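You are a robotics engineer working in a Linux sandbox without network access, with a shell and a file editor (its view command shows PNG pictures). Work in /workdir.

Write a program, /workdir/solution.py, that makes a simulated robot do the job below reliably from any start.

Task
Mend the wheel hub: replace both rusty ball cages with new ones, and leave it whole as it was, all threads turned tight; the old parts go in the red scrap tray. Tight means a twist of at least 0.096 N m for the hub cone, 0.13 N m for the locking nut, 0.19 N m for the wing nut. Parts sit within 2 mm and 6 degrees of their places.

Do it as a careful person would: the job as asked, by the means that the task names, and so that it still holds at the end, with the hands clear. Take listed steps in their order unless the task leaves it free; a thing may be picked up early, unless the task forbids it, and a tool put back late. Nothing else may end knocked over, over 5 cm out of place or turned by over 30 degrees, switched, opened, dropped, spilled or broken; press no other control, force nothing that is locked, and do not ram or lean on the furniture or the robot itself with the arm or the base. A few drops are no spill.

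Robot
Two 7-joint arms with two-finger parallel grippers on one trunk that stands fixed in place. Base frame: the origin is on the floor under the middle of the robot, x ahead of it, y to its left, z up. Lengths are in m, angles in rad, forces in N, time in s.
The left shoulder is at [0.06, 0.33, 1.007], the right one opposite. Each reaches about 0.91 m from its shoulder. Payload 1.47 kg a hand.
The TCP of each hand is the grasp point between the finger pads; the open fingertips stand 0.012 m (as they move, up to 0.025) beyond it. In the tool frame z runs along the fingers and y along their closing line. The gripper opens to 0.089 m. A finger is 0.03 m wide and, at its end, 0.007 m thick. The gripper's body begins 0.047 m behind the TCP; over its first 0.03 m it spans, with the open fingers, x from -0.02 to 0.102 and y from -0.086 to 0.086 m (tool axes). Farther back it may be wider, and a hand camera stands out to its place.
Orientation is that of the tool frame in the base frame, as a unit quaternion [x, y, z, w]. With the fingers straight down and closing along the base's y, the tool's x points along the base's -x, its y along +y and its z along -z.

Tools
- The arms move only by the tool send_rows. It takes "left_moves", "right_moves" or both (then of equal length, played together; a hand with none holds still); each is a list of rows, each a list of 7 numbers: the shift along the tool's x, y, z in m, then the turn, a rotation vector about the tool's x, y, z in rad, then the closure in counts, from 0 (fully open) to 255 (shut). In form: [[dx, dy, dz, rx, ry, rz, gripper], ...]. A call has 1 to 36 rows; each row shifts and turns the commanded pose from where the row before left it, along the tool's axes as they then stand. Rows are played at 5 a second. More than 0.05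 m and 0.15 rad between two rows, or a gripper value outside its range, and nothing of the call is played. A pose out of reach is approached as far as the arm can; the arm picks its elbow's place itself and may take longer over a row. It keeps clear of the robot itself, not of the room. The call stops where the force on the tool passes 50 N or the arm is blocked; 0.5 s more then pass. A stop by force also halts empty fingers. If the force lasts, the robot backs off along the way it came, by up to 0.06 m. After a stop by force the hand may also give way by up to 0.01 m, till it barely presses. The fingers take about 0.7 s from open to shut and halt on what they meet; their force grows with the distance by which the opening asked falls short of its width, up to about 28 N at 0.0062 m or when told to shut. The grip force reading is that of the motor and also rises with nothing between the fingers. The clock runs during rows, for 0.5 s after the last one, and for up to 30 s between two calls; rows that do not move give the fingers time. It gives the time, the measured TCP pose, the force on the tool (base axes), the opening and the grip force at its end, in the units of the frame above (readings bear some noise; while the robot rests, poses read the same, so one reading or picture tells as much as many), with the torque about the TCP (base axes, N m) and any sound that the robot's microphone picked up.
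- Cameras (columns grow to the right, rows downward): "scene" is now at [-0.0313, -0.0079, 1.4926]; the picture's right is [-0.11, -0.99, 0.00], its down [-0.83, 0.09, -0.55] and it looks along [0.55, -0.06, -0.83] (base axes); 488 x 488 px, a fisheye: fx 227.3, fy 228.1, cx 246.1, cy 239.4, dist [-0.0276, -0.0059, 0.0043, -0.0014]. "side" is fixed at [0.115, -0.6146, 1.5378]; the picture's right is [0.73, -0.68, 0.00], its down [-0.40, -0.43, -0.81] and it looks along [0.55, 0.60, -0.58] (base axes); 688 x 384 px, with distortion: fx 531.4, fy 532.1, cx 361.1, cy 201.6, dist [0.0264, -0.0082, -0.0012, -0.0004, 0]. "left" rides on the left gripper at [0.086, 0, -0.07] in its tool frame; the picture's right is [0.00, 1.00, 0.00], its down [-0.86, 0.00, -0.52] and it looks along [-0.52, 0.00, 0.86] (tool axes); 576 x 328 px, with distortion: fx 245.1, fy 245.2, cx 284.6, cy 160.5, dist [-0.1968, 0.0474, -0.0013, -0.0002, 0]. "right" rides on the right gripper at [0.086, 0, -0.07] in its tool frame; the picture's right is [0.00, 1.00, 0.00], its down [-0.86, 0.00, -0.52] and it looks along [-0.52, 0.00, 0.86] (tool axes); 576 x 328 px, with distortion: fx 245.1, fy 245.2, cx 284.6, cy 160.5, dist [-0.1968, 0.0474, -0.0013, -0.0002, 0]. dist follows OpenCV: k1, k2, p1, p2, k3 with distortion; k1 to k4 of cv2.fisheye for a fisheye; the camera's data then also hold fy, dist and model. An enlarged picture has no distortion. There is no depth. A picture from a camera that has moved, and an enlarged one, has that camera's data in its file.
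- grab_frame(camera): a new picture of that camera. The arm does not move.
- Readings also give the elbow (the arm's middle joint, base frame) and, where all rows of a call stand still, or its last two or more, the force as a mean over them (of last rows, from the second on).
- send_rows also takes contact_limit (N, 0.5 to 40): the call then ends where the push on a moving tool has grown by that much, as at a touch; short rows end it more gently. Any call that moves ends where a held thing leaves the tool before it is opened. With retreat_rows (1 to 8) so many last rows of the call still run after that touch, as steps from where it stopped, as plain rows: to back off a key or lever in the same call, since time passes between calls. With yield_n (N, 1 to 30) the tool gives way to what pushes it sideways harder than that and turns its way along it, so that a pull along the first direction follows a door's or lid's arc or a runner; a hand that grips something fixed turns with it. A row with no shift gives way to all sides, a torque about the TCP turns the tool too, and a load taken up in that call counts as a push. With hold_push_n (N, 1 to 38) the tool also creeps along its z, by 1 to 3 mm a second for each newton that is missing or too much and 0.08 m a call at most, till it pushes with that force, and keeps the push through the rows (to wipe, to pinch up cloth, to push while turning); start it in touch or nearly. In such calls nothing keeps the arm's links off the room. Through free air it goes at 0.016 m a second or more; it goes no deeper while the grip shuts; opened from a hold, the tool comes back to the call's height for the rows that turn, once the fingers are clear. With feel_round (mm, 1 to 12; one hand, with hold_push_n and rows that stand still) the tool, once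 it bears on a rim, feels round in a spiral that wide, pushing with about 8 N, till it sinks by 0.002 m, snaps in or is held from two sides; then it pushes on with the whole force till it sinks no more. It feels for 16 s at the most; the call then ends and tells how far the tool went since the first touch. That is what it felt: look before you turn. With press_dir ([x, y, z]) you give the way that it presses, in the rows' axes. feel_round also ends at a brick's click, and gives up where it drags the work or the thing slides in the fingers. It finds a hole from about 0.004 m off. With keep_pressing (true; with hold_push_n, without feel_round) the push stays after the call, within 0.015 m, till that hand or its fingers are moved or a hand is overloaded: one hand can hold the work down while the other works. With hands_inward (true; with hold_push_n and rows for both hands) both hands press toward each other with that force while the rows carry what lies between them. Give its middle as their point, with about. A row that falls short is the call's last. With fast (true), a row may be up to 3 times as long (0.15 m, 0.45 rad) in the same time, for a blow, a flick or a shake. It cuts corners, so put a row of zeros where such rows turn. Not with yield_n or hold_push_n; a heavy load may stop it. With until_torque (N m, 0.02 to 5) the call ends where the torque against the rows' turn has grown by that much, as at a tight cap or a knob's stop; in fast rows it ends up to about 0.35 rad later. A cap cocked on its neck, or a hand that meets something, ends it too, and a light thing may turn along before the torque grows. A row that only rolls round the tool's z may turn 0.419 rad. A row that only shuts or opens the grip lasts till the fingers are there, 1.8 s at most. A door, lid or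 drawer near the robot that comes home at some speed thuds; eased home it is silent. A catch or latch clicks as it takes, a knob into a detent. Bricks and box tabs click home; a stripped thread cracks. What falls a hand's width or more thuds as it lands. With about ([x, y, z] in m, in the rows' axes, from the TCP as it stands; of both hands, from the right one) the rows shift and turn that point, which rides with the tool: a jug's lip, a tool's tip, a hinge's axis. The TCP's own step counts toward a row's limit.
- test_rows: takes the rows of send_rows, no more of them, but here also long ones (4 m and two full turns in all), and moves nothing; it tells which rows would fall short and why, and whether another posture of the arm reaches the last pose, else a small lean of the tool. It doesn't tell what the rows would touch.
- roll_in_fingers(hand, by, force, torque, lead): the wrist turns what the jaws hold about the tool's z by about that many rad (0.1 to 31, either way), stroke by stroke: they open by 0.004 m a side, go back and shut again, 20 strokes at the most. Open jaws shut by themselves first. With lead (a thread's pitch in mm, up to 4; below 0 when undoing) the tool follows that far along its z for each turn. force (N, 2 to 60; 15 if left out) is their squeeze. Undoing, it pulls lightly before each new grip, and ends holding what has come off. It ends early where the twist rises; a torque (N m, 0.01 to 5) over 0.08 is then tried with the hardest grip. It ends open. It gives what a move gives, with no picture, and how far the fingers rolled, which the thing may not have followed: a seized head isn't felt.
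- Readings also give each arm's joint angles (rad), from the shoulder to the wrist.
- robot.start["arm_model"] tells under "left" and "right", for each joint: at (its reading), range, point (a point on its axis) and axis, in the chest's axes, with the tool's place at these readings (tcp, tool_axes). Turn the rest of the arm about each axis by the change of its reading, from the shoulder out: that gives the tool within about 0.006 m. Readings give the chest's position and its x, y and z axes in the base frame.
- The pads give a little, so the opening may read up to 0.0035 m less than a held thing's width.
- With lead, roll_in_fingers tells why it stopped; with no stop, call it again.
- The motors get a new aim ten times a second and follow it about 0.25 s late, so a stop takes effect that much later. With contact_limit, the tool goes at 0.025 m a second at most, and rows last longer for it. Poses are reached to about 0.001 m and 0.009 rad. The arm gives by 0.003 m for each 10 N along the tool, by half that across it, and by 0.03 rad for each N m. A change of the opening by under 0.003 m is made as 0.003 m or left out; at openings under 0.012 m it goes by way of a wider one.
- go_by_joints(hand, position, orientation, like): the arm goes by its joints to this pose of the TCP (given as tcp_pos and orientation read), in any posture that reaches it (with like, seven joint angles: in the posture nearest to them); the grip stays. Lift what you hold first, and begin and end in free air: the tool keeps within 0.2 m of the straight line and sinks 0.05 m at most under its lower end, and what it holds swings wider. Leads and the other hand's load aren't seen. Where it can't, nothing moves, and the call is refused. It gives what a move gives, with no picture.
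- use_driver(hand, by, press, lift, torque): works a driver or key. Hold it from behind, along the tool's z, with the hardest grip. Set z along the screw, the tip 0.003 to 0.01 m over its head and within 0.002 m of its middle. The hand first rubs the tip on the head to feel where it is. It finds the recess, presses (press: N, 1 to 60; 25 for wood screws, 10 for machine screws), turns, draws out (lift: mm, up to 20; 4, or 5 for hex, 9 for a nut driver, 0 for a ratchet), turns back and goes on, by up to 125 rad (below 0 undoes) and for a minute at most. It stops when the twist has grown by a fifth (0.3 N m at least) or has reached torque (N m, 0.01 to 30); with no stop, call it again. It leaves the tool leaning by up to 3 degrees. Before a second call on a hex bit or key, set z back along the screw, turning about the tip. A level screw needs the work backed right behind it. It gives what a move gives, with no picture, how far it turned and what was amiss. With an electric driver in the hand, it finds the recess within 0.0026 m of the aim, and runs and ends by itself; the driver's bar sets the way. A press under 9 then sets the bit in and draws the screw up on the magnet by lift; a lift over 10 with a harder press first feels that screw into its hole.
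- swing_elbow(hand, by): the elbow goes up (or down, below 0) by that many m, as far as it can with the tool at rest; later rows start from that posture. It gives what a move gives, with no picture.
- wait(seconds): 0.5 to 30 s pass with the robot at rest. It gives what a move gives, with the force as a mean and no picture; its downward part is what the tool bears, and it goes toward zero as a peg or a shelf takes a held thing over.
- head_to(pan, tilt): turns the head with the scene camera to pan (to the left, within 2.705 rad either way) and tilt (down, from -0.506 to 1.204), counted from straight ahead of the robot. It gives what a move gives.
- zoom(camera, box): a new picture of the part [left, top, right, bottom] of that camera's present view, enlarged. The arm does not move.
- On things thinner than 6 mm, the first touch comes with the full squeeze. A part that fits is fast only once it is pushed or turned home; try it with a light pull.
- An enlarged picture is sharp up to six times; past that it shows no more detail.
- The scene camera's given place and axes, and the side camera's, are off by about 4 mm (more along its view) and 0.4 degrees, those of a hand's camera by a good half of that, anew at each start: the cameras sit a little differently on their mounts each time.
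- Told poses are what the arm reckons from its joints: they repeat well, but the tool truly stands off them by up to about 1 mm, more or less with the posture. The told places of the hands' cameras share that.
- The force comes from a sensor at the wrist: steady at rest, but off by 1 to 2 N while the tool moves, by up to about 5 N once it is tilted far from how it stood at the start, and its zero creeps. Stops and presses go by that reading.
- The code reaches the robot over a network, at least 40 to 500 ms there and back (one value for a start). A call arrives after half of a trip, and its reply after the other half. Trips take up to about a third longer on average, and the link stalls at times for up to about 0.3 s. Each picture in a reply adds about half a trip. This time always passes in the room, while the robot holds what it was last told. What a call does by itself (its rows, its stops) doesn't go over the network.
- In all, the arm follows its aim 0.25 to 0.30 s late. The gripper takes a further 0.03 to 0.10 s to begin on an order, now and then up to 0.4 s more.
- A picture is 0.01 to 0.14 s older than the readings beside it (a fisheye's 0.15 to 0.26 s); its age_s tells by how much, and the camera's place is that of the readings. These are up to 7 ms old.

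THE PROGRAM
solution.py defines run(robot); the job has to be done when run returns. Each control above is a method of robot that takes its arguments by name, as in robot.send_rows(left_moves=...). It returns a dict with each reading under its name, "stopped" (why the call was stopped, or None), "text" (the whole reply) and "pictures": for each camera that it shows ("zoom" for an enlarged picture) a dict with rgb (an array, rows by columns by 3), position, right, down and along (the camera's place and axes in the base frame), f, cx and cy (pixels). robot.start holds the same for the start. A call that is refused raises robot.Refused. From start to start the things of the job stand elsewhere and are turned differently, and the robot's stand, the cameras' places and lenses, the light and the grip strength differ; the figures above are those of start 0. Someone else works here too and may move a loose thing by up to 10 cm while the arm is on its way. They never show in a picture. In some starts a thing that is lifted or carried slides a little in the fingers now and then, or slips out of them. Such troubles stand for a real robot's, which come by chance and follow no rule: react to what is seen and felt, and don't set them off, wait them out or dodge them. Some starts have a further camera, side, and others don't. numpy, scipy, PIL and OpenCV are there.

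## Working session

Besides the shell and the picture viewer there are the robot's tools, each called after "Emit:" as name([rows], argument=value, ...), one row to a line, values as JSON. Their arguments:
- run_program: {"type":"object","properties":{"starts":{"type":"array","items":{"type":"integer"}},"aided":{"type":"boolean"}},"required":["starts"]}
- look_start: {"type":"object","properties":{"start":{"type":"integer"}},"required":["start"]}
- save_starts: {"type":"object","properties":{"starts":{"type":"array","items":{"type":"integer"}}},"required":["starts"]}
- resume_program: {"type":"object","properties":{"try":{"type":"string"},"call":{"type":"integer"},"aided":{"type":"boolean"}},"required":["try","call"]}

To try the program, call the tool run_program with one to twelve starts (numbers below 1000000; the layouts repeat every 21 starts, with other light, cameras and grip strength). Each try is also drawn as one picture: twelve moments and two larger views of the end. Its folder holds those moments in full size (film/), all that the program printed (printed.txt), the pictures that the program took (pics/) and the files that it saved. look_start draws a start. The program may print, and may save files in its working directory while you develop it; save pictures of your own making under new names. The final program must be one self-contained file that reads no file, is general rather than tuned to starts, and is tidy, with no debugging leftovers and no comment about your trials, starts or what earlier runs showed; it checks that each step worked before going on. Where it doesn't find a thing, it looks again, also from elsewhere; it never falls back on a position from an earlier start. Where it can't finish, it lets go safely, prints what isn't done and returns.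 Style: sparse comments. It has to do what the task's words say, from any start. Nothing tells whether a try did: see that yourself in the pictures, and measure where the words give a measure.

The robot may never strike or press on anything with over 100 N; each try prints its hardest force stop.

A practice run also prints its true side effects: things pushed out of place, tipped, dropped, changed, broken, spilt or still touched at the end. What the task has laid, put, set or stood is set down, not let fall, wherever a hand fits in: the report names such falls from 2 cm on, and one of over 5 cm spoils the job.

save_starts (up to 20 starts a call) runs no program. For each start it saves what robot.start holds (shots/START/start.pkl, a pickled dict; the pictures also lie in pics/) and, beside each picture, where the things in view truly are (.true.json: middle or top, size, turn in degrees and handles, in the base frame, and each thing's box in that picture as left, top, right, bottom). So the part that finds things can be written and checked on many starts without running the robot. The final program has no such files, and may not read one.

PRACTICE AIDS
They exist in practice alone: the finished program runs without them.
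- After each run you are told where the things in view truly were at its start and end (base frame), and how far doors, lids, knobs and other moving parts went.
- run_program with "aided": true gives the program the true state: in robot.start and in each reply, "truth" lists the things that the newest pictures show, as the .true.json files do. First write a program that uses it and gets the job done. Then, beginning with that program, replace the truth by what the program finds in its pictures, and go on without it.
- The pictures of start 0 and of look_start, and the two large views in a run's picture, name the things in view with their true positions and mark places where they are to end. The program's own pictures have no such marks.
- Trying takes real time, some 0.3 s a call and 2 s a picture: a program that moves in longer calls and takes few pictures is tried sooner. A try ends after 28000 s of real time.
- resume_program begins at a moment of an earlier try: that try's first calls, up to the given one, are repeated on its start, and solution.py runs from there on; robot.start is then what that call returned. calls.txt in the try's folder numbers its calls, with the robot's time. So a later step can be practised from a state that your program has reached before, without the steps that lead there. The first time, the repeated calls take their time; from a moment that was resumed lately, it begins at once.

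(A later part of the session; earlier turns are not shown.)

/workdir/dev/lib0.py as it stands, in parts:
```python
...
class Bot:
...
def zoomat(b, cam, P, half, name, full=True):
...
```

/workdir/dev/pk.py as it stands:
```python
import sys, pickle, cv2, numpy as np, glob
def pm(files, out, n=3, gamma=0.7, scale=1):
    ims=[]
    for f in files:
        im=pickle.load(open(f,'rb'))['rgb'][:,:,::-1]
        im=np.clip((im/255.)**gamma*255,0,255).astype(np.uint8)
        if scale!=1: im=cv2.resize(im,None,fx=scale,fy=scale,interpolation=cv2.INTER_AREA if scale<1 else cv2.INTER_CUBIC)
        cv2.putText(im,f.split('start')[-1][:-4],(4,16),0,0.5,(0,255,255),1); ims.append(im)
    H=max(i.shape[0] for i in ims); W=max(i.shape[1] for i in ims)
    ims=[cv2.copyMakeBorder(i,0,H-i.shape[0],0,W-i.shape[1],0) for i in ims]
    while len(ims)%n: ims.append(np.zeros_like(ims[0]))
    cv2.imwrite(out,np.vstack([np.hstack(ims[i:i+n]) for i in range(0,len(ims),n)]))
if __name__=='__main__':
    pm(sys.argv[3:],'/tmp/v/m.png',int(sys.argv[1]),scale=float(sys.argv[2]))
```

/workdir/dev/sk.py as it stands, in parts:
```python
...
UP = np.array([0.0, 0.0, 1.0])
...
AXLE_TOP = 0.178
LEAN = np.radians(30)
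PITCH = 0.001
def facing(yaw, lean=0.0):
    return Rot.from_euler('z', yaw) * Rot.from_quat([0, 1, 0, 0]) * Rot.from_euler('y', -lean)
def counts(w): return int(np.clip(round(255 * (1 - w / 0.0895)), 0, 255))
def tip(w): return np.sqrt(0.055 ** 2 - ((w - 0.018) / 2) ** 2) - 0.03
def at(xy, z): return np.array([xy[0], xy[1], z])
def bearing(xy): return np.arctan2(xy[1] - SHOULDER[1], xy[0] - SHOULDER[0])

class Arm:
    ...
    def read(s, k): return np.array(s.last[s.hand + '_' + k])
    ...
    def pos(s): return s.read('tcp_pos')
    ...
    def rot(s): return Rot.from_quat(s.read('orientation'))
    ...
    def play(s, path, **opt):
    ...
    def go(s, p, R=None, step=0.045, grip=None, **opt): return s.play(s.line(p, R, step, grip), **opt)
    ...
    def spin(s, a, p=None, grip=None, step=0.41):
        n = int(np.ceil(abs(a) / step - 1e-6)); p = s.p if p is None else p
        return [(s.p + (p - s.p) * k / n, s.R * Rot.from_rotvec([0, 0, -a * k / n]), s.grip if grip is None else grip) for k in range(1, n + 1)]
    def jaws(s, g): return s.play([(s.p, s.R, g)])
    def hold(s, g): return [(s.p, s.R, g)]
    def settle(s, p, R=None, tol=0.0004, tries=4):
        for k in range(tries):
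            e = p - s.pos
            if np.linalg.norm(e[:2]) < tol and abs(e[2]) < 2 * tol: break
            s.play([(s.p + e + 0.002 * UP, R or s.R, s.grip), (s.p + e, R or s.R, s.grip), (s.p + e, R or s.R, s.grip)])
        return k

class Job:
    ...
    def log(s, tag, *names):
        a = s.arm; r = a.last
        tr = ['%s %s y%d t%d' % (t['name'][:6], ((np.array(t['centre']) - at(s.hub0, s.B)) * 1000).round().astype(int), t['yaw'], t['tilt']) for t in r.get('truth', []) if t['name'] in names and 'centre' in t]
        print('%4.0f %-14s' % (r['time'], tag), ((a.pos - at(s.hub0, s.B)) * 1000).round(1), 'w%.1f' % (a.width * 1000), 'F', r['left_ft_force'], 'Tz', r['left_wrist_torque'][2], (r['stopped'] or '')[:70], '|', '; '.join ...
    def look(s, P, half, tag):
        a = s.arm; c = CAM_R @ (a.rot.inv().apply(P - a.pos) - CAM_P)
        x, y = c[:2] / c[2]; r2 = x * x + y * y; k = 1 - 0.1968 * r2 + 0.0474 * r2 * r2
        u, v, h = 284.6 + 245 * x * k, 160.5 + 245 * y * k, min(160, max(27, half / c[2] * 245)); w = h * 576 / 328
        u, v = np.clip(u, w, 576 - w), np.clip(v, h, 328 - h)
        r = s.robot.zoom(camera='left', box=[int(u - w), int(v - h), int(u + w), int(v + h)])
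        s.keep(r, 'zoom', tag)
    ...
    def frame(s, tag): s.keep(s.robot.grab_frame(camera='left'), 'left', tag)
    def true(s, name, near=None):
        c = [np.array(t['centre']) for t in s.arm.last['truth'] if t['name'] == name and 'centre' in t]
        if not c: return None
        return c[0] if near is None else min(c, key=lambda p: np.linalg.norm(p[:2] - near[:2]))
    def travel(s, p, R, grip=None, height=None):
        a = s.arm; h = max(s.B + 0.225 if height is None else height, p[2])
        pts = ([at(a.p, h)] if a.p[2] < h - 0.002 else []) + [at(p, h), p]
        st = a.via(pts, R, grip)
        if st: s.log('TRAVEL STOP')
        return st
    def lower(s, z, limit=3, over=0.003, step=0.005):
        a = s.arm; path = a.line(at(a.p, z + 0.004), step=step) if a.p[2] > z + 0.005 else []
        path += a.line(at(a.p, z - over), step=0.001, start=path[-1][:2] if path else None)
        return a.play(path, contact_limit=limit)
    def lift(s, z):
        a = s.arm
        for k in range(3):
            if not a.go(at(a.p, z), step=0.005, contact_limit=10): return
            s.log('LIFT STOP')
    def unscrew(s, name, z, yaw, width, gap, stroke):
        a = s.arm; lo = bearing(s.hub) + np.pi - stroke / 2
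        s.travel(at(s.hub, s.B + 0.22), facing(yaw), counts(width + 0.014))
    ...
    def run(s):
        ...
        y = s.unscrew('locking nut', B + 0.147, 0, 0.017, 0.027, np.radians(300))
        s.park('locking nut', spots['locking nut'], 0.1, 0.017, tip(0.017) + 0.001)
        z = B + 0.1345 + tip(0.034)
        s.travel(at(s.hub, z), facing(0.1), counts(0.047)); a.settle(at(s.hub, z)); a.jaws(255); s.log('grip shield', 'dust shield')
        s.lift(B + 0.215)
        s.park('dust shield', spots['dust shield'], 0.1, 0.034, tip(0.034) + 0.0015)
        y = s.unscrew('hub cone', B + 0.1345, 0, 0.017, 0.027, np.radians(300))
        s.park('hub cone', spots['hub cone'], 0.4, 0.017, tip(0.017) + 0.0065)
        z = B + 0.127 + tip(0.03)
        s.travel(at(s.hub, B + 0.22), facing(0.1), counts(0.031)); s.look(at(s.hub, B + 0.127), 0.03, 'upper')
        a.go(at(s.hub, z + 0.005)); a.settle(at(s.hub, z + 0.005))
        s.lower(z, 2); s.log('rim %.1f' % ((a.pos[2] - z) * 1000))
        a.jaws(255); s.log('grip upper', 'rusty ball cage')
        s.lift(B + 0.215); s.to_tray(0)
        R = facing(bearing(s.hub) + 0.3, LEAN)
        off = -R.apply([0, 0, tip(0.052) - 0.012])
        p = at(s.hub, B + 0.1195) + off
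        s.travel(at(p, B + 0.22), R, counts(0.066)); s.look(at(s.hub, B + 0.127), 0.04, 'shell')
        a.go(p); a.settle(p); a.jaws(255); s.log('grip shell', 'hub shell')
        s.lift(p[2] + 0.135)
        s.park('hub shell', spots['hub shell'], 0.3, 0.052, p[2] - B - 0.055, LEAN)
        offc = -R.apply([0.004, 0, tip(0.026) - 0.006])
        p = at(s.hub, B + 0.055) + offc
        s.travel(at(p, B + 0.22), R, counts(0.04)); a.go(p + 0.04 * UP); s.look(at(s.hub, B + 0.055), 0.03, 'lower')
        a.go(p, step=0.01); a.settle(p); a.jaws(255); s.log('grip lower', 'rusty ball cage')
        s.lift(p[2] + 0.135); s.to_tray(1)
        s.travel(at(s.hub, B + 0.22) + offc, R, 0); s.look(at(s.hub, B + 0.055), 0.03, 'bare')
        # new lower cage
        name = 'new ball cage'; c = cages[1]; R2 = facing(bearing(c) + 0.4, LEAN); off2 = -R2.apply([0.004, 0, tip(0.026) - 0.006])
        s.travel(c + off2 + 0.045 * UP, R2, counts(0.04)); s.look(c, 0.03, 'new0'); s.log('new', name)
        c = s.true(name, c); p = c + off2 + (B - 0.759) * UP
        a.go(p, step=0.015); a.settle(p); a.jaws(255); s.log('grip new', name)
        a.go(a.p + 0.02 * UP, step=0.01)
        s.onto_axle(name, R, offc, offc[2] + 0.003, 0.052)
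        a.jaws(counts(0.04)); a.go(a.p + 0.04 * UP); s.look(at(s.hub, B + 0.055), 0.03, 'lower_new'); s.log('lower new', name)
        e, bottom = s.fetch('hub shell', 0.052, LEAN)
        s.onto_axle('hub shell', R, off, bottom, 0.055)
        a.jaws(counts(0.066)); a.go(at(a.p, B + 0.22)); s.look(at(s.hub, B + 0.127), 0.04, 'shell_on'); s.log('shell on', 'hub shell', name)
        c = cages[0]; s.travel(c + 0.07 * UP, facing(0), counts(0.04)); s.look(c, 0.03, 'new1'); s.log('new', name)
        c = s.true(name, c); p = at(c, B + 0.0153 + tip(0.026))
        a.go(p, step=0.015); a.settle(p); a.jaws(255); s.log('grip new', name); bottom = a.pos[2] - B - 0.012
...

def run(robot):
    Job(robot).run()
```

Emit:
resume_program(try="008_start0", call=151, aided=true)

```text
start 0: the program ran to its end; ended at 530 s after 161 calls; force stops 0; side effects: none; picture: runs/012_start0/film.png
truly, at the start (base frame, m): new ball cage middle [0.545, 0.0, 0.774], turned -90.0 degrees; hub shell middle [0.65, 0.15, 0.85], turned -90.0 degrees; new ball cage middle [0.545, -0.06, 0.774], turned -90.0 degrees; dust shield middle [0.65, 0.15, 0.898], turned -90.0 degrees; locking nut middle [0.65, 0.15, 0.909], turned -90.0 degrees; wing nut middle [0.65, 0.15, 0.925], turned -90.0 degrees; red scrap tray top [0.653, -0.016, 0.763], turned -19.0 degrees; red scrap tray middle [0.653, -0.016, 0.771], turned -19.0 degrees
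truly, at the end (base frame, m): new ball cage middle [0.545, 0.0, 0.774], turned -90.0 degrees; hub shell middle [0.649, 0.15, 0.85], turned -94.0 degrees; new ball cage middle [0.545, -0.06, 0.774], turned -90.0 degrees; dust shield middle [0.536, 0.09, 0.765], turned -90.0 degrees; hub cone middle [0.615, 0.349, 0.766], turned -7.0 degrees; locking nut middle [0.535, 0.15, 0.763], turned -144.0 degrees; wing nut middle [0.535, 0.209, 0.77], turned 169.0 degrees; rusty ball cage middle [0.649, 0.15, 0.886], turned -90.0 degrees; red scrap tray top [0.653, -0.016, 0.763], turned -19.0 degrees; axle jig middle [0.65, 0.15, 0.848], turned -90.0 degrees; hub board middle [0.61, 0.15, 0.767], turned -90.0 degrees; red scrap tray middle [0.653, -0.016, 0.771], turned -19.0 degrees; box spanner middle [0.878, 0.102, 0.767], turned -72.0 degrees; pliers handle middle [0.874, 0.01, 0.755], turned to -0.0 degrees (shut -6.0, open 32.0); pliers middle [0.866, 0.006, 0.755], turned -90.0 degrees; spare pedal middle [0.53, -0.556, 0.761], turned -4.0 degrees
truly, parts that move: pliers handle turns from -6 (shut) to 32 (open) degrees: -0 at the start, -0 to -0 on the way, -0 at the end
45 0 -4 0 0.0225 0 rim [ -3.9  -0.1 122.7] w32.4 g0 Fz1 cage127 | grip [ -3.9  -0.1 123.6] w31.6 g23 Fz3 cage127 | lift [ -3.9   0.1 130. ] w23.2 g0 Fz1 cage127 |
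45 0 4 0 0.0225 0 rim [  4.    0.2 126.1] w32.0 g0 Fz1 cage127 STOP| grip [  4.4   0.  128.6] w22.4 g0 Fz2 cage127 STOP| lift [  4.2  -0.2 136.2] w22.0 g0 Fz0 cage127 |
45 0 0 0 0 0 rim [  0.5   0.2 126.4] w32.4 g1 Fz1 cage127 STOP| grip [ -0.    0.5 127.8] w25.2 g27 Fz3 cage127 | lift [ -1.   -0.2 130.9] w9.2 g27 Fz1 cage127 |
45 0 0 1.5 0.0225 0 rim [ -0.2   0.8 126.7] w32.0 g0 Fz1 cage127 STOP| grip [  0.2   0.7 129.9] w22.4 g0 Fz2 cage127 STOP| lift [  0.1   0.6 137.6] w22.4 g0 Fz1 cage127 |
45 0.13 0 0 0.0225 0 rim [  0.2   0.6 126. ] w31.6 g0 Fz1 cage127 STOP| grip [  0.3   0.4 127.4] w25.2 g18 Fz3 cage127 | lift [ -0.4  -0.6 136. ] w25.2 g18 Fz0 cage136 |
45 0.26 0 0 0.0225 0 rim [  0.5  -0.6 126.5] w31.2 g0 Fz1 cage127 STOP| grip [  0.4  -0.7 127.7] w24.8 g18 Fz3 cage127 | lift [ -0.1  -0.4 135.8] w25.2 g18 Fz0 cage135 |
45 0.39 0 0 0.0225 0 rim [ -0.4  -0.7 126.1] w32.4 g0 Fz1 cage127 STOP| grip [  0.3  -0.5 128.4] w24.4 g18 Fz4 cage128 | lift [  0.3  -0.6 130.6] w22.4 g0 Fz0 cage127 |
45 0.26 0 0 0 0 rim [  0.4  -0.5 126.1] w31.6 g1 Fz1 cage127 STOP| grip [  0.   -0.5 127.9] w25.2 g26 Fz3 cage127 | lift [ -0.6  -0.2 136.2] w25.2 g27 Fz0 cage136 |
45 0 0 0 0.0225 1 rim [  0.7   0.4 126.2] w32.0 g0 Fz1 cage127 STOP| grip [ -0.2   0.2 127.8] w25.6 g18 Fz1 cage127 | lift [ -0.3   0.4 131.6] w22.0 g0 Fz0 cage127 |
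52 0 0 0 0.0225 0 rim [  0.5   0.3 126.2] w32.4 g0 Fz1 cage127 STOP| grip [  0.    0.3 127.6] w25.2 g18 Fz3 cage127 | lift [ -0.6  -0.1 135.6] w25.2 g18 Fz0 cage135 |
52 0.26 0 0 0 0 rim [ -0.6  -0.5 126.6] w31.2 g0 Fz1 cage127 STOP| grip [ -0.2   0.2 127.7] w25.2 g28 Fz3 cage127 | lift [ -0.8   1.3 135.5] w25.2 g28 Fz0 cage135 |
38 0 1 0 0.0225 0 rim [  1.2  -0.4 126.5] w32.0 g0 Fz1 cage127 STOP| grip [  1.7   0.4 130.1] w22.0 g0 Fz1 cage127 STOP| lift [  1.9   0.1 138.1] w22.0 g0 Fz0 cage127 |
38 0.26 1 0 0 0 rim [  1.1  -0.3 125.9] w32.0 g0 Fz1 cage127 STOP| grip [  1.9   0.4 130.6] w9.2 g28 Fz6 cage127 | lift [  1.5   0.4 130.8] w9.2 g27 Fz-11 cage127 |
45 0 -6 0 0.0225 0 rim [ -5.3  -0.  122.1] w32.0 g1 Fz1 cage127 | grip [ -5.5  -0.3 122.9] w30.8 g27 Fz3 cage127 | lift [ -6.2  -0.4 130.2] w30.0 g25 Fz-1 cage134 |
45 0 6 0 0.0225 0 rim [  6.3  -0.  125.8] w32.0 g0 Fz0 cage127 STOP| grip [  6.7  -0.2 127.4] w22.0 g0 Fz3 cage127 | lift [  6.8  -0.4 135.2] w22.0 g0 Fz0 cage127 |
```

```bash
cd /workdir && python3 - <<'E'
src=open('dev/sk.py').read().replace("def run(robot):\n    Job(robot).run()","")
exp='''
def run(robot):
    np.set_printoptions(suppress=True)
    s=Job(robot); a=s.arm; a.grip=counts(0.031); s.B=B=0.75894
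    s.hub0=s.true('hub shell')[:2]; s.hub=s.hub0.copy()
    C=[-0.015,0,0.0249]
    def rep(tag):
        t=s.true('rusty ball cage'); c=(a.pos+a.rot.apply(C)-at(s.hub,B))*1000
        return '%s %s w%.1f g%.0f cage%.0f %s|'%(tag,c.round(1),a.width*1000,a.last['left_grip_force'],(t[2]-B)*1000,'STOP' if a.last['stopped'] else '')
    a.play(a.spin(np.pi-0.3))
    y0=-0.2
    R=facing(y0+np.pi,-np.radians(60)); a.go(at(s.hub,B+0.21)-R.apply(C),R); print(a.read('joint angles'),a.read('elbow'),a.last['stopped'])
    for lean,yaw,dx,dy,g in [(60,0,1,0,0.0225),(60,0.13,2,0,0),(60,0.26,1,0,0),(60,0.39,1,0,0.0225),(70,0,2,0,0.0225),(70,0.13,2,0,0),(70,0.26,2,1,0),(70,0.39,2,0,0),(70,0,5,0,0),(70,0,-1,0,0),(80,0,3,0,0),(80,0.13,6,0,0),(80,0.26,3,1,0),(80,0.39,1,0,0)]:
        R=facing(y0+yaw+np.pi,-np.radians(lean)); p=at(s.hub,B+0.1275)+Rot.from_euler('z',y0+yaw).apply([dx/1000,dy/1000,0])-R.apply(C)
        a.go(p+0.008*UP,R,grip=counts(0.030)); a.settle(p+0.005*UP)
        s.lower(p[2],2,over=0.004); o=[rep('rim')]
        a.jaws(counts(g)); o.append(rep('grip'))
        if a.width>0.02:
            a.go(a.pos+0.008*UP,step=0.002); robot.wait(seconds=3); a.play(a.hold(a.grip)); o.append(rep('lift'))
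            if yaw==0: s.look(at(s.hub,B+0.135),0.025,'l%d'%lean)
            a.go(a.pos-0.007*UP,step=0.002,contact_limit=3)
        a.jaws(counts(0.030))
        print(lean,yaw,dx,dy,g,*o,flush=True)
    print(a.read('joint angles'),a.read('elbow'))
'''
open('solution.py','w').write(src+exp)
E
```

```text
(no output)
```

Emit:
resume_program(try="008_start0", call=151, aided=true)

```text
start 0: the program ran to its end; ended at 517 s after 158 calls; force stops 0; side effects: none; picture: runs/013_start0/film.png
truly, at the start (base frame, m): new ball cage middle [0.545, 0.0, 0.774], turned -90.0 degrees; hub shell middle [0.65, 0.15, 0.85], turned -90.0 degrees; new ball cage middle [0.545, -0.06, 0.774], turned -90.0 degrees; dust shield middle [0.65, 0.15, 0.898], turned -90.0 degrees; locking nut middle [0.65, 0.15, 0.909], turned -90.0 degrees; wing nut middle [0.65, 0.15, 0.925], turned -90.0 degrees; red scrap tray top [0.653, -0.016, 0.763], turned -19.0 degrees; red scrap tray middle [0.653, -0.016, 0.771], turned -19.0 degrees
truly, at the end (base frame, m): new ball cage middle [0.545, 0.0, 0.774], turned -90.0 degrees; hub shell middle [0.65, 0.15, 0.85], turned -89.0 degrees; new ball cage middle [0.545, -0.06, 0.774], turned -90.0 degrees; dust shield middle [0.536, 0.09, 0.765], turned -90.0 degrees; hub cone middle [0.615, 0.349, 0.766], turned -7.0 degrees; locking nut middle [0.535, 0.15, 0.763], turned -144.0 degrees; wing nut middle [0.535, 0.209, 0.77], turned 169.0 degrees; rusty ball cage middle [0.651, 0.15, 0.886], turned -84.0 degrees; red scrap tray top [0.653, -0.016, 0.763], turned -19.0 degrees; axle jig middle [0.65, 0.15, 0.848], turned -90.0 degrees; hub board middle [0.61, 0.15, 0.767], turned -90.0 degrees; red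 scrap tray middle [0.653, -0.016, 0.771], turned -19.0 degrees; box spanner middle [0.878, 0.102, 0.767], turned -72.0 degrees; pliers handle middle [0.874, 0.01, 0.755], turned to -0.0 degrees (shut -6.0, open 32.0); pliers middle [0.866, 0.006, 0.755], turned -90.0 degrees; spare pedal middle [0.53, -0.556, 0.761], turned -4.0 degrees
truly, parts that move: pliers handle turns from -6 (shut) to 32 (open) degrees: -0 at the start, -0 to -0 on the way, -0 at the end
[ 0.976  0.175 -0.625  2.389  0.201 -0.426 -0.016] [0.1372 0.2709 1.288 ] None
60 0 1 0 0.0225 rim [  1.1  -0.7 127. ] w29.1 g0 cage127 STOP| grip [  1.3  -0.7 127.5] w25.2 g19 cage127 | lift [  1.1  -0.2 135.4] w25.2 g19 cage135 |
60 0.13 2 0 0 rim [  2.6  -0.5 127.1] w29.1 g0 cage127 STOP| grip [  2.2   0.  127.6] w25.6 g28 cage127 | lift [  1.5   0.8 135.2] w25.6 g28 cage135 |
60 0.26 1 0 0 rim [  0.2  -0.  127.2] w29.1 g0 cage127 STOP| grip [  0.3  -0.3 127.7] w25.6 g27 cage127 | lift [  0.5  -0.3 135.2] w25.6 g28 cage135 |
60 0.39 1 0 0.0225 rim [  1.5   0.4 127.1] w29.1 g0 cage127 STOP| grip [  1.7   0.1 127.7] w25.2 g18 cage127 | lift [  0.9  -0.1 135.8] w25.2 g18 cage135 |
70 0 2 0 0.0225 rim [  1.8  -0.5 127. ] w29.1 g0 cage127 STOP| grip [  1.8  -0.6 127.4] w25.2 g16 cage127 | lift [  1.5  -0.5 135.1] w25.2 g16 cage135 |
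70 0.13 2 0 0 rim [  2.3  -0.1 126.9] w29.1 g0 cage127 STOP| grip [  2.3   0.  127.4] w26.0 g28 cage127 | lift [  2.    0.4 135.9] w26.0 g28 cage136 |
70 0.26 2 1 0 rim [  1.9   0.7 127. ] w29.6 g0 cage127 STOP| grip [  1.9   0.6 127.3] w26.0 g28 cage127 | lift [  2.1   0.7 134.9] w26.0 g28 cage135 |
70 0.39 2 0 0 rim [  2.   -0.3 127.1] w30.0 g0 cage127 STOP| grip [  2.1  -0.1 127.6] w25.2 g28 cage127 | lift [  2.1  -0.1 134.8] w25.2 g28 cage135 |
70 0 5 0 0 rim [  4.6  -1.  127. ] w29.1 g0 cage127 STOP| grip [  4.6  -0.9 127.6] w25.2 g28 cage127 | lift [  4.6  -0.8 135.4] w25.2 g28 cage135 |
70 0 -1 0 0 rim [ -0.6   0.1 127.2] w29.1 g0 cage127 STOP| grip [ -0.5   0.  127.8] w25.2 g28 cage127 | lift [ -1.1  -0.3 135.3] w25.2 g27 cage135 |
80 0 3 0 0 rim [  2.9  -1.  126.9] w30.0 g0 cage127 STOP| grip [  3.1  -1.  127.6] w25.2 g28 cage127 | lift [  3.    0.1 135.5] w25.2 g28 cage135 |
80 0.13 6 0 0 rim [  6.1  -0.8 126.9] w29.1 g0 cage127 STOP| grip [  6.2  -0.9 127.4] w25.6 g27 cage127 | lift [  5.9  -0.9 135.6] w25.6 g28 cage135 |
80 0.26 3 1 0 rim [  2.9   1.1 127. ] w29.1 g0 cage127 STOP| grip [  2.9   0.9 127.2] w26.0 g28 cage127 | lift [  3.1   1.5 134.7] w26.0 g28 cage135 |
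80 0.39 1 0 0 rim [  1.1   0.4 126.9] w30.0 g0 cage127 STOP| grip [  1.1   0.3 127.4] w25.2 g28 cage127 | lift [  1.4   0.6 135.9] w25.2 g28 cage135 |
[ 0.997  0.791 -0.377  2.154  0.956 -1.047 -0.035] [0.2079 0.137  1.1791]
```

```bash
cd /workdir && python3 - <<'E'
src=open('dev/sk.py').read()
old=src[src.index("        z = B + 0.127 + tip(0.03)\n"):src.index("        R = facing(bearing(s.hub) + 0.3, LEAN)")]
new='''        s.spots = spots; s.cages = cages; s.second()
    def second(s):
        a = s.arm; B = s.B; spots = s.spots; cages = s.cages; H = lambda dx, dy: s.hub0 + [dx, dy]
        s.travel(at(s.hub, B + 0.22), facing(0.1), counts(0.030))
        y0 = bearing(s.hub); a.play(a.spin(np.pi + y0 - 0.1))
        C = [-0.015, 0, 0.0249]; R = facing(y0 + np.pi, -np.radians(70))
        p = at(s.hub + 0.003 * np.array([np.cos(y0), np.sin(y0)]), B + 0.1275) - R.apply(C)
        a.go(p + 0.065 * UP, R); s.look(at(s.hub, B + 0.127), 0.03, 'upper')
        a.go(p + 0.005 * UP); a.settle(p + 0.005 * UP)
        s.lower(p[2], 2); s.log('rim %.1f' % ((a.pos[2] - p[2]) * 1000))
        a.jaws(255); s.log('grip upper', 'rusty ball cage')
        s.lift(p[2] + 0.07); s.look(a.pos + a.rot.apply(C), 0.03, 'held_rusty')
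        T = s.tray + [0, -0.02, 0]; R = facing(bearing(T) + np.pi, -np.radians(50))
        s.travel(at(T, B + 0.12) - R.apply(C), R, height=a.p[2]); s.frame('tray'); s.log('tray', 'red scrap tray', 'rusty ball cage')
        p = at(T, B + 0.004 + 0.006) - R.apply(C)
        a.go(p + 0.02 * UP); s.lower(p[2], over=0.006); s.log('in tray', 'rusty ball cage')
        a.jaws(counts(0.036)); a.go(a.p + 0.1 * UP); s.frame('tray_after'); s.log('left', 'rusty ball cage')
        a.go(at(a.p, B + 0.22)); a.go(at(s.hub, B + 0.23), facing(y0 + np.pi)); a.play(a.spin(-np.pi + 0.3))
'''
src=src.replace(old,new)
src=src.replace("def run(robot):\n    Job(robot).run()","def run(robot):\n    np.set_printoptions(suppress=True)\n    Job(robot).run()")
src=src.replace("(r['stopped'] or '')[:70]","(r['stopped'] or '')[-25:]")
src=src.replace("            s.log('LIFT STOP')\n","            s.log('LIFT STOP')\n        raise SystemExit\n")
open('dev/sk.py','w').write(src)
exp='''
def run(robot):
    np.set_printoptions(suppress=True)
    s=Job(robot); a=s.arm; a.grip=counts(0.031); s.B=B=0.75894
    s.hub0=s.true('hub shell')[:2]; s.hub=s.hub0.copy(); H = lambda dx, dy: s.hub0 + [dx, dy]
    s.spots = {'wing nut': H(-0.115, 0.06), 'locking nut': H(-0.115, 0.0), 'dust shield': H(-0.115, -0.06), 'hub cone': H(-0.035, 0.2), 'hub shell': H(-0.035, 0.28)}
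    s.cages=[np.array([0.545,0,0.774]),np.array([0.545,-0.06,0.774])]; s.tray=np.array([0.653,-0.016,0.771])
    K=lambda x,y,z: at(s.hub0+[x/1000,y/1000],B+z/1000)
    s.known={'wing nut':(K(-115.6,59.1,25.3),0.1),'locking nut':(K(-114.6,0,26.5),0.1),'dust shield':(K(-114.9,-60.3,26.6),0.1),'hub cone':(K(-35,199.4,34),0.4)}
    s.second()
'''
open('solution.py','w').write(src+exp)
E
```

```text
(no output)
```

Emit:
resume_program(try="008_start0", call=151, aided=true)

```text
start 0: the program ran to its end; ended at 353 s after 47 calls; force stops 1, the hardest at 70 N; side effects: hb jig is still touched; picture: runs/014_start0/film.png
truly, at the start (base frame, m): new ball cage middle [0.545, 0.0, 0.774], turned -90.0 degrees; hub shell middle [0.65, 0.15, 0.85], turned -90.0 degrees; new ball cage middle [0.545, -0.06, 0.774], turned -90.0 degrees; dust shield middle [0.65, 0.15, 0.898], turned -90.0 degrees; locking nut middle [0.65, 0.15, 0.909], turned -90.0 degrees; wing nut middle [0.65, 0.15, 0.925], turned -90.0 degrees; red scrap tray top [0.653, -0.016, 0.763], turned -19.0 degrees; red scrap tray middle [0.653, -0.016, 0.771], turned -19.0 degrees
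truly, at the end (base frame, m): new ball cage middle [0.545, 0.0, 0.774], turned -90.0 degrees; hub shell middle [0.62, 0.432, 0.795], turned -74.0 degrees; new ball cage middle [0.545, -0.06, 0.774], turned -90.0 degrees; dust shield middle [0.536, 0.09, 0.765], turned -90.0 degrees; hub cone middle [0.615, 0.349, 0.766], turned -7.0 degrees; locking nut middle [0.535, 0.15, 0.763], turned -144.0 degrees; wing nut middle [0.535, 0.209, 0.77], turned 169.0 degrees; rusty ball cage middle [0.649, 0.15, 0.814], turned -91.0 degrees; rusty ball cage middle [0.647, -0.029, 0.766], turned -110.0 degrees; red scrap tray top [0.652, -0.019, 0.763], turned -19.0 degrees; axle jig middle [0.649, 0.15, 0.848], turned -90.0 degrees; hub board middle [0.61, 0.15, 0.767], turned -90.0 degrees; red scrap tray middle [0.652, -0.019, 0.771], turned -19.0 degrees; box spanner middle [0.878, 0.102, 0.767], turned -72.0 degrees; pliers handle middle [0.874, 0.01, 0.755], turned to -0.0 degrees (shut -6.0, open 32.0); pliers middle [0.866, 0.006, 0.755], turned -90.0 degrees
truly, parts that move: pliers handle turns from -6 (shut) to 32 (open) degrees: -0 at the start, -0 to -0 on the way, -0 at the end; third length of chain turns from -100 (shut) to 100 (open) degrees: -0 at the start, -0 to -0 on the way, -0 at the end; second length of chain turns from -100 (shut) to 100 (open) degrees: -0 at the start, -0 to -0 on the way, -0 at the end; fourth length of chain turns from -100 (shut) to 100 (open) degrees: 0 at the start, 0 to 0 on the way, 0 at the end; derailleur cage turns from 0 (shut) to 70 (open) degrees: -0 at the start, -0 to -0 on the way, -0 at the end; fifth length of chain turns from -100 (shut) to 100 (open) degrees: -0 at the start, -0 to -0 on the way, -0 at the end
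 295 rim -0.6       [-14.3   4.4 149.6] w29.1 F [-0.9, -1.2, 1.3] Tz 0.21 far along as the tool got | 
 296 grip upper     [-14.2   4.4 150.1] w25.2 F [-0.7, -1.5, 2.1] Tz 0.23  | rusty  [  0   0 127] y-90 t0
 302 tray           [  -5.6 -181.3  148.5] w25.2 F [-0.8, -1.1, 0.5] Tz 0.16  | rusty  [   0 -184  122] y-106 t20; red sc [   3 -166   12] y-19 t0
 306 in tray        [  -6.  -180.8   37.2] w0.0 F [-0.3, -1.2, 0.9] Tz 0.15 far along as the tool got | rusty  [  -6 -183    7] y-107 t0
 309 left           [  -6.2 -180.6  137.7] w36.0 F [-0.4, -1.4, 0.3] Tz 0.15  | rusty  [  -3 -179    7] y-110 t0
 324 grip shell     [ -5.7  -0.6 128.7] w51.6 F [-0.4, -0.5, 0.8] Tz 0.04  | hub sh [ 0 -1 91] y-90 t0
 330 held           [ -5.4  -0.6 264.1] w51.6 F [-0.2, -0.8, -0.3] Tz 0.06  | hub sh [  0   0 226] y-90 t0
 333 over           [-34.6 280.5  86.6] w51.6 F [-0.3, -0.3, -0.3] Tz 0.02  | hub sh [-29 282  49] y-74 t0
 336 set 0.2        [-34.9 280.2  73.7] w51.6 F [-0.5, -0.5, 1.0] Tz 0.01 far along as the tool got | hub sh [-29 282  36] y-74 t0
 338 parked         [-35.9 279.8 103.4] w64.0 F [-0.1, 0.1, 0.5] Tz -0.02  | hub sh [-30 282  36] y-74 t0
 349 grip lower     [-13.5   0.3  59. ] w40.0 F [-2.9, 0.8, 2.7] Tz -0.19  | rusty  [ 0  0 55] y-90 t0; rusty  [  -3 -179    7] y-110 t0
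 351 LIFT STOP      [-14.1   0.5  58.9] w40.0 F [-2.5, -0.6, 1.4] Tz 0.29 far along as the tool got | 
 352 LIFT STOP      [-14.3   0.7  58.9] w40.0 F [-4.0, 0.4, 0.3] Tz -0.27 far along as the tool got | 
 353 LIFT STOP      [-14.4   0.7  58.9] w40.0 F [-5.1, 1.2, -1.6] Tz -0.06 far along as the tool got |
```

```bash
cd /workdir && ls runs/014_start0/ && python3 dev/pk.py 3 0.75 runs/014_start0/p*.pkl; cat runs/014_start0/calls.txt | tail -22
```

```text
calls.txt
film
film.png
p00_upper.pkl
p01_held_rusty.pkl
p02_tray.pkl
p03_tray_after.pkl
p04_shell.pkl
p05_held_hub .pkl
p06_parked_hub .pkl
p07_lower.pkl
pics
printed.txt
solution.py
177 320.8 s send_rows
178 322.0 s send_rows
179 323.6 s send_rows
180 329.6 s send_rows
181 329.6 s zoom
182 333.2 s send_rows
183 335.9 s send_rows
184 336.9 s send_rows
185 337.7 s send_rows
186 337.8 s zoom
187 340.7 s send_rows
188 341.9 s send_rows
189 342.0 s zoom
190 343.7 s send_rows
191 344.9 s send_rows
192 346.1 s send_rows
193 347.3 s send_rows
194 348.4 s send_rows
195 349.4 s send_rows
196 350.6 s send_rows
197 351.8 s send_rows
198 353.0 s send_rows
```

View /tmp/v/m.png

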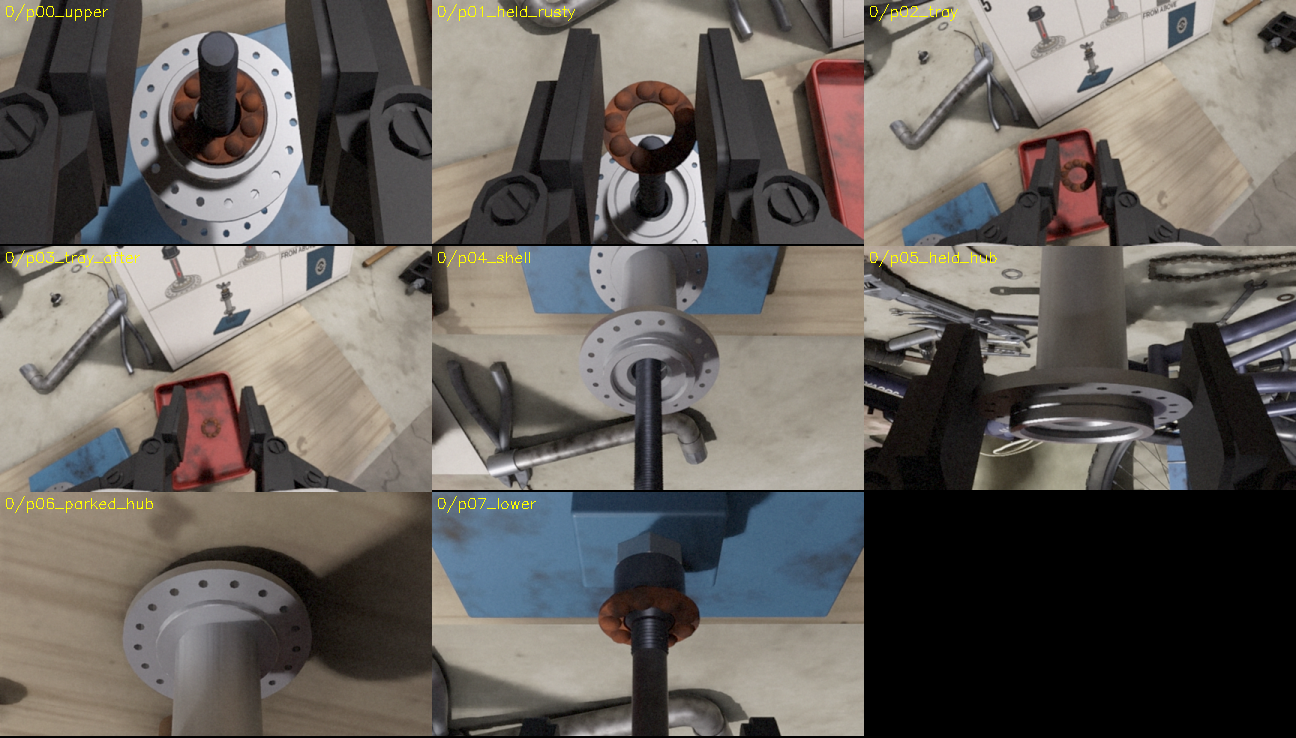

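View /workdir/runs/014_start0/film.png

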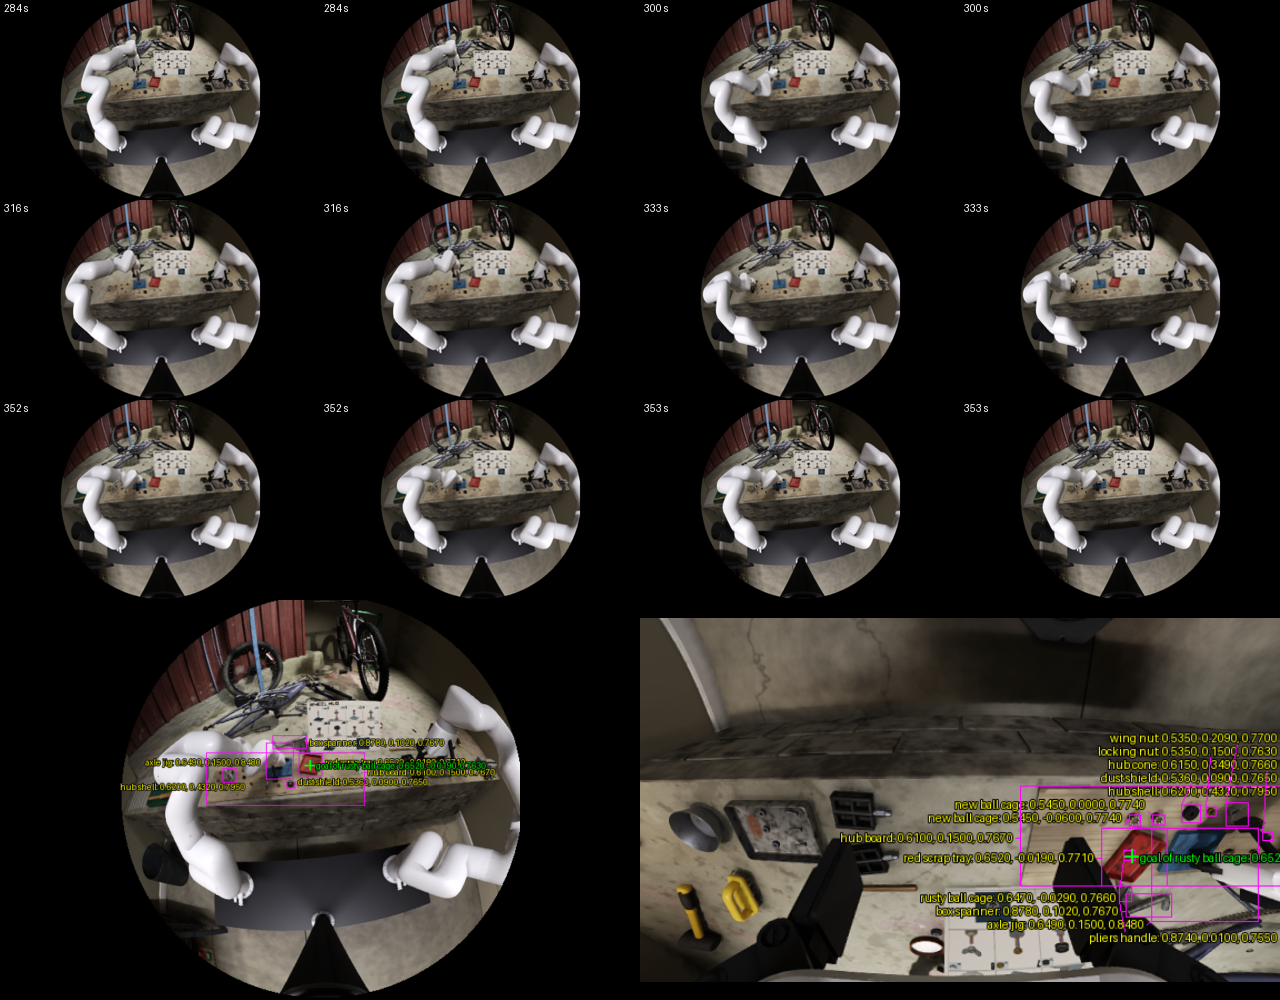

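```bash
cd /workdir && python3 - <<'E'
src=open('dev/sk.py').read()
lib=open('dev/lib0.py').read()
exp='''
def run(robot):
    np.set_printoptions(suppress=True)
    s=Job(robot); a=s.arm; a.grip=counts(0.04); s.B=B=0.75894
    s.hub0=np.array([0.65,0.15]); s.hub=s.hub0.copy()
    s.log('start')
    b=Bot(robot)
    for k in range(10):
        st=a.go(a.p-0.004*UP,step=0.002,contact_limit=3); s.log('down'); print(a.read('joint angles'),a.read('wrist_torque'))
        if st: break
    s.frame('x'); s.look(at(s.hub,B+0.055),0.03,'l')
    b.last=a.last
    zoomat(b,'side',at(s.hub,B+0.12),50,'side',full=False)
    zoomat(b,'scene',at(s.hub,B+0.12),50,'scene',full=False)
'''
open('solution.py','w').write(src+lib+exp)
E
```

```text
(no output)
```

Emit:
resume_program(try="014_start0", call=189, aided=true)

```text
start 0: the program ran to its end; ended at 349 s after 14 calls; force stops 0; side effects: hb jig is still touched; picture: runs/015_start0/film.png
truly, at the start (base frame, m): new ball cage middle [0.545, 0.0, 0.774], turned -90.0 degrees; hub shell middle [0.65, 0.15, 0.85], turned -90.0 degrees; new ball cage middle [0.545, -0.06, 0.774], turned -90.0 degrees; dust shield middle [0.65, 0.15, 0.898], turned -90.0 degrees; locking nut middle [0.65, 0.15, 0.909], turned -90.0 degrees; wing nut middle [0.65, 0.15, 0.925], turned -90.0 degrees; red scrap tray top [0.653, -0.016, 0.763], turned -19.0 degrees; red scrap tray middle [0.653, -0.016, 0.771], turned -19.0 degrees
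truly, at the end (base frame, m): new ball cage middle [0.545, 0.0, 0.774], turned -90.0 degrees; hub shell middle [0.62, 0.432, 0.795], turned -74.0 degrees; new ball cage middle [0.545, -0.06, 0.774], turned -90.0 degrees; dust shield middle [0.536, 0.09, 0.765], turned -90.0 degrees; hub cone middle [0.615, 0.349, 0.766], turned -7.0 degrees; locking nut middle [0.535, 0.15, 0.763], turned -144.0 degrees; wing nut middle [0.535, 0.209, 0.77], turned 169.0 degrees; rusty ball cage middle [0.65, 0.149, 0.814], turned -90.0 degrees; rusty ball cage middle [0.649, -0.036, 0.766], turned -106.0 degrees; red scrap tray top [0.652, -0.019, 0.763], turned -19.0 degrees; axle jig middle [0.65, 0.15, 0.848], turned -90.0 degrees; hub board middle [0.61, 0.15, 0.767], turned -90.0 degrees; red scrap tray middle [0.652, -0.019, 0.771], turned -19.0 degrees; box spanner middle [0.878, 0.102, 0.767], turned -72.0 degrees; pliers handle middle [0.874, 0.01, 0.755], turned to -0.0 degrees (shut -6.0, open 32.0); pliers middle [0.866, 0.006, 0.755], turned -90.0 degrees
truly, parts that move: pliers handle turns from -6 (shut) to 32 (open) degrees: -0 at the start, -0 to -0 on the way, -0 at the end; third length of chain turns from -100 (shut) to 100 (open) degrees: -0 at the start, -0 to -0 on the way, -0 at the end; second length of chain turns from -100 (shut) to 100 (open) degrees: -0 at the start, -0 to -0 on the way, -0 at the end; fourth length of chain turns from -100 (shut) to 100 (open) degrees: 0 at the start, 0 to 0 on the way, 0 at the end; derailleur cage turns from 0 (shut) to 70 (open) degrees: -0 at the start, -0 to -0 on the way, -0 at the end; fifth length of chain turns from -100 (shut) to 100 (open) degrees: -0 at the start, -0 to -0 on the way, -0 at the end
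 340 start          [ -5.5  -0.6 112.6] w40.0 F [0.1, -0.9, 0.0] Tz 0.05  | 
 341 down           [ -5.6  -0.3 109.2] w40.0 F [-0.6, -0.7, 0.4] Tz 0.05  | 
[ 0.253  0.356  0.038  2.061 -0.649  0.271 -2.26 ] [ 0.09 -0.05  0.05]
 342 down           [ -5.9  -0.3 104.5] w40.0 F [-0.5, -0.4, 0.3] Tz 0.04  | 
[ 0.258  0.367  0.031  2.063 -0.66   0.262 -2.25 ] [ 0.06 -0.04  0.04]
 344 down           [ -6.   -0.3 101. ] w40.0 F [-0.3, -0.7, 0.6] Tz 0.06  | 
[ 0.264  0.374  0.024  2.063 -0.67   0.253 -2.239] [0.11 0.01 0.06]
 344 down           [-5.9  0.  96.3] w40.0 F [-0.5, -0.5, 0.8] Tz 0.04  | 
[ 0.269  0.384  0.016  2.063 -0.682  0.244 -2.225] [0.07 0.   0.04]
 346 down           [-5.9 -0.2 93.4] w40.0 F [-0.1, -0.4, 1.0] Tz 0.05  | 
[ 0.272  0.389  0.009  2.061 -0.689  0.237 -2.218] [0.07 0.06 0.05]
 346 down           [-5.9 -0.2 88.6] w40.0 F [-0.5, -0.6, 0.3] Tz 0.04  | 
[ 0.279  0.4    0.     2.061 -0.702  0.229 -2.206] [ 0.09 -0.04  0.04]
 348 down           [-5.2 -0.5 84.8] w40.0 F [-0.4, -0.5, 0.5] Tz 0.04  | 
[ 0.284  0.41  -0.005  2.056 -0.71   0.222 -2.196] [ 0.08 -0.01  0.04]
 349 down           [-5.5 -0.3 82.5] w40.0 F [-0.8, -0.5, 0.8] Tz 0.04 far along as the tool got | 
[ 0.29   0.415 -0.014  2.059 -0.721  0.213 -2.183] [ 0.08 -0.04  0.04]
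```

```bash
cd /workdir && python3 - <<'E'
src=open('dev/sk.py').read()
src=src.replace("LEAN = np.radians(30)","LEAN = np.radians(40)")
src=src.replace("            s.play([(s.p + e + 0.002 * UP, R or s.R, s.grip), (s.p + e, R or s.R, s.grip), (s.p + e, R or s.R, s.grip)])",
"            if np.linalg.norm(e) > 0.004: print('SETTLE FAR', e); raise SystemExit\n            s.play([(s.p + e + 0.002 * UP, R or s.R, s.grip), (s.p + e, R or s.R, s.grip), (s.p + e, R or s.R, s.grip)])")
src=src.replace("        R = facing(bearing(s.hub) + 0.3, LEAN)\n","        s.third()\n    def third(s, skip=False):\n        a = s.arm; B = s.B; spots = s.spots; cages = s.cages; H = lambda dx, dy: s.hub0 + [dx, dy]\n        R = facing(bearing(s.hub) + 0.3, LEAN)\n")
src=src.replace("a.go(p, step=0.01); a.settle(p); a.jaws(255); s.log('grip lower'","a.go(p, step=0.005, contact_limit=4); s.log('down'); a.settle(p); a.jaws(255); s.log('grip lower'")
src=src.replace("a.go(p, step=0.015); a.settle(p); a.jaws(255); s.log('grip new', name)\n","a.go(p, step=0.005, contact_limit=4); s.log('down'); a.settle(p); a.jaws(255); s.log('grip new', name)\n")
open('dev/sk.py','w').write(src)
exp='''
def run(robot):
    np.set_printoptions(suppress=True)
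    s=Job(robot); a=s.arm; a.grip=counts(0.031); s.B=B=0.75894
    s.hub0=np.array([0.65,0.15]); s.hub=s.hub0.copy(); H = lambda dx, dy: s.hub0 + [dx, dy]
    s.spots = {'wing nut': H(-0.115, 0.06), 'locking nut': H(-0.115, 0.0), 'dust shield': H(-0.115, -0.06), 'hub cone': H(-0.035, 0.2), 'hub shell': H(-0.035, 0.28)}
    s.cages=[np.array([0.545,0,0.774]),np.array([0.545,-0.06,0.774])]; s.tray=np.array([0.653,-0.016,0.771])
    K=lambda x,y,z: at(s.hub0+[x/1000,y/1000],B+z/1000)
    s.known={'wing nut':(K(-115.6,59.1,25.3),0.1),'locking nut':(K(-114.6,0,26.5),0.1),'dust shield':(K(-114.9,-60.3,26.6),0.1),'hub cone':(K(-35,199.4,34),0.4)}
    s.third()
'''
open('solution.py','w').write(src+exp)
E
sed -n 1,26p runs/014_start0/calls.txt | tail -3; grep -n "" runs/014_start0/calls.txt | sed -n 165,178p
```

```text
24 24.7 s zoom
25 25.6 s send_rows
26 26.9 s send_rows
165:165 306.3 s send_rows
166:166 307.5 s send_rows
167:167 308.9 s send_rows
168:168 308.9 s grab_frame
169:169 310.1 s send_rows
170:170 312.1 s send_rows
171:171 314.3 s send_rows
172:172 315.9 s send_rows
173:173 315.9 s zoom
174:174 317.2 s send_rows
175:175 318.4 s send_rows
176:176 319.6 s send_rows
177:177 320.8 s send_rows
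178:178 322.0 s send_rows
```

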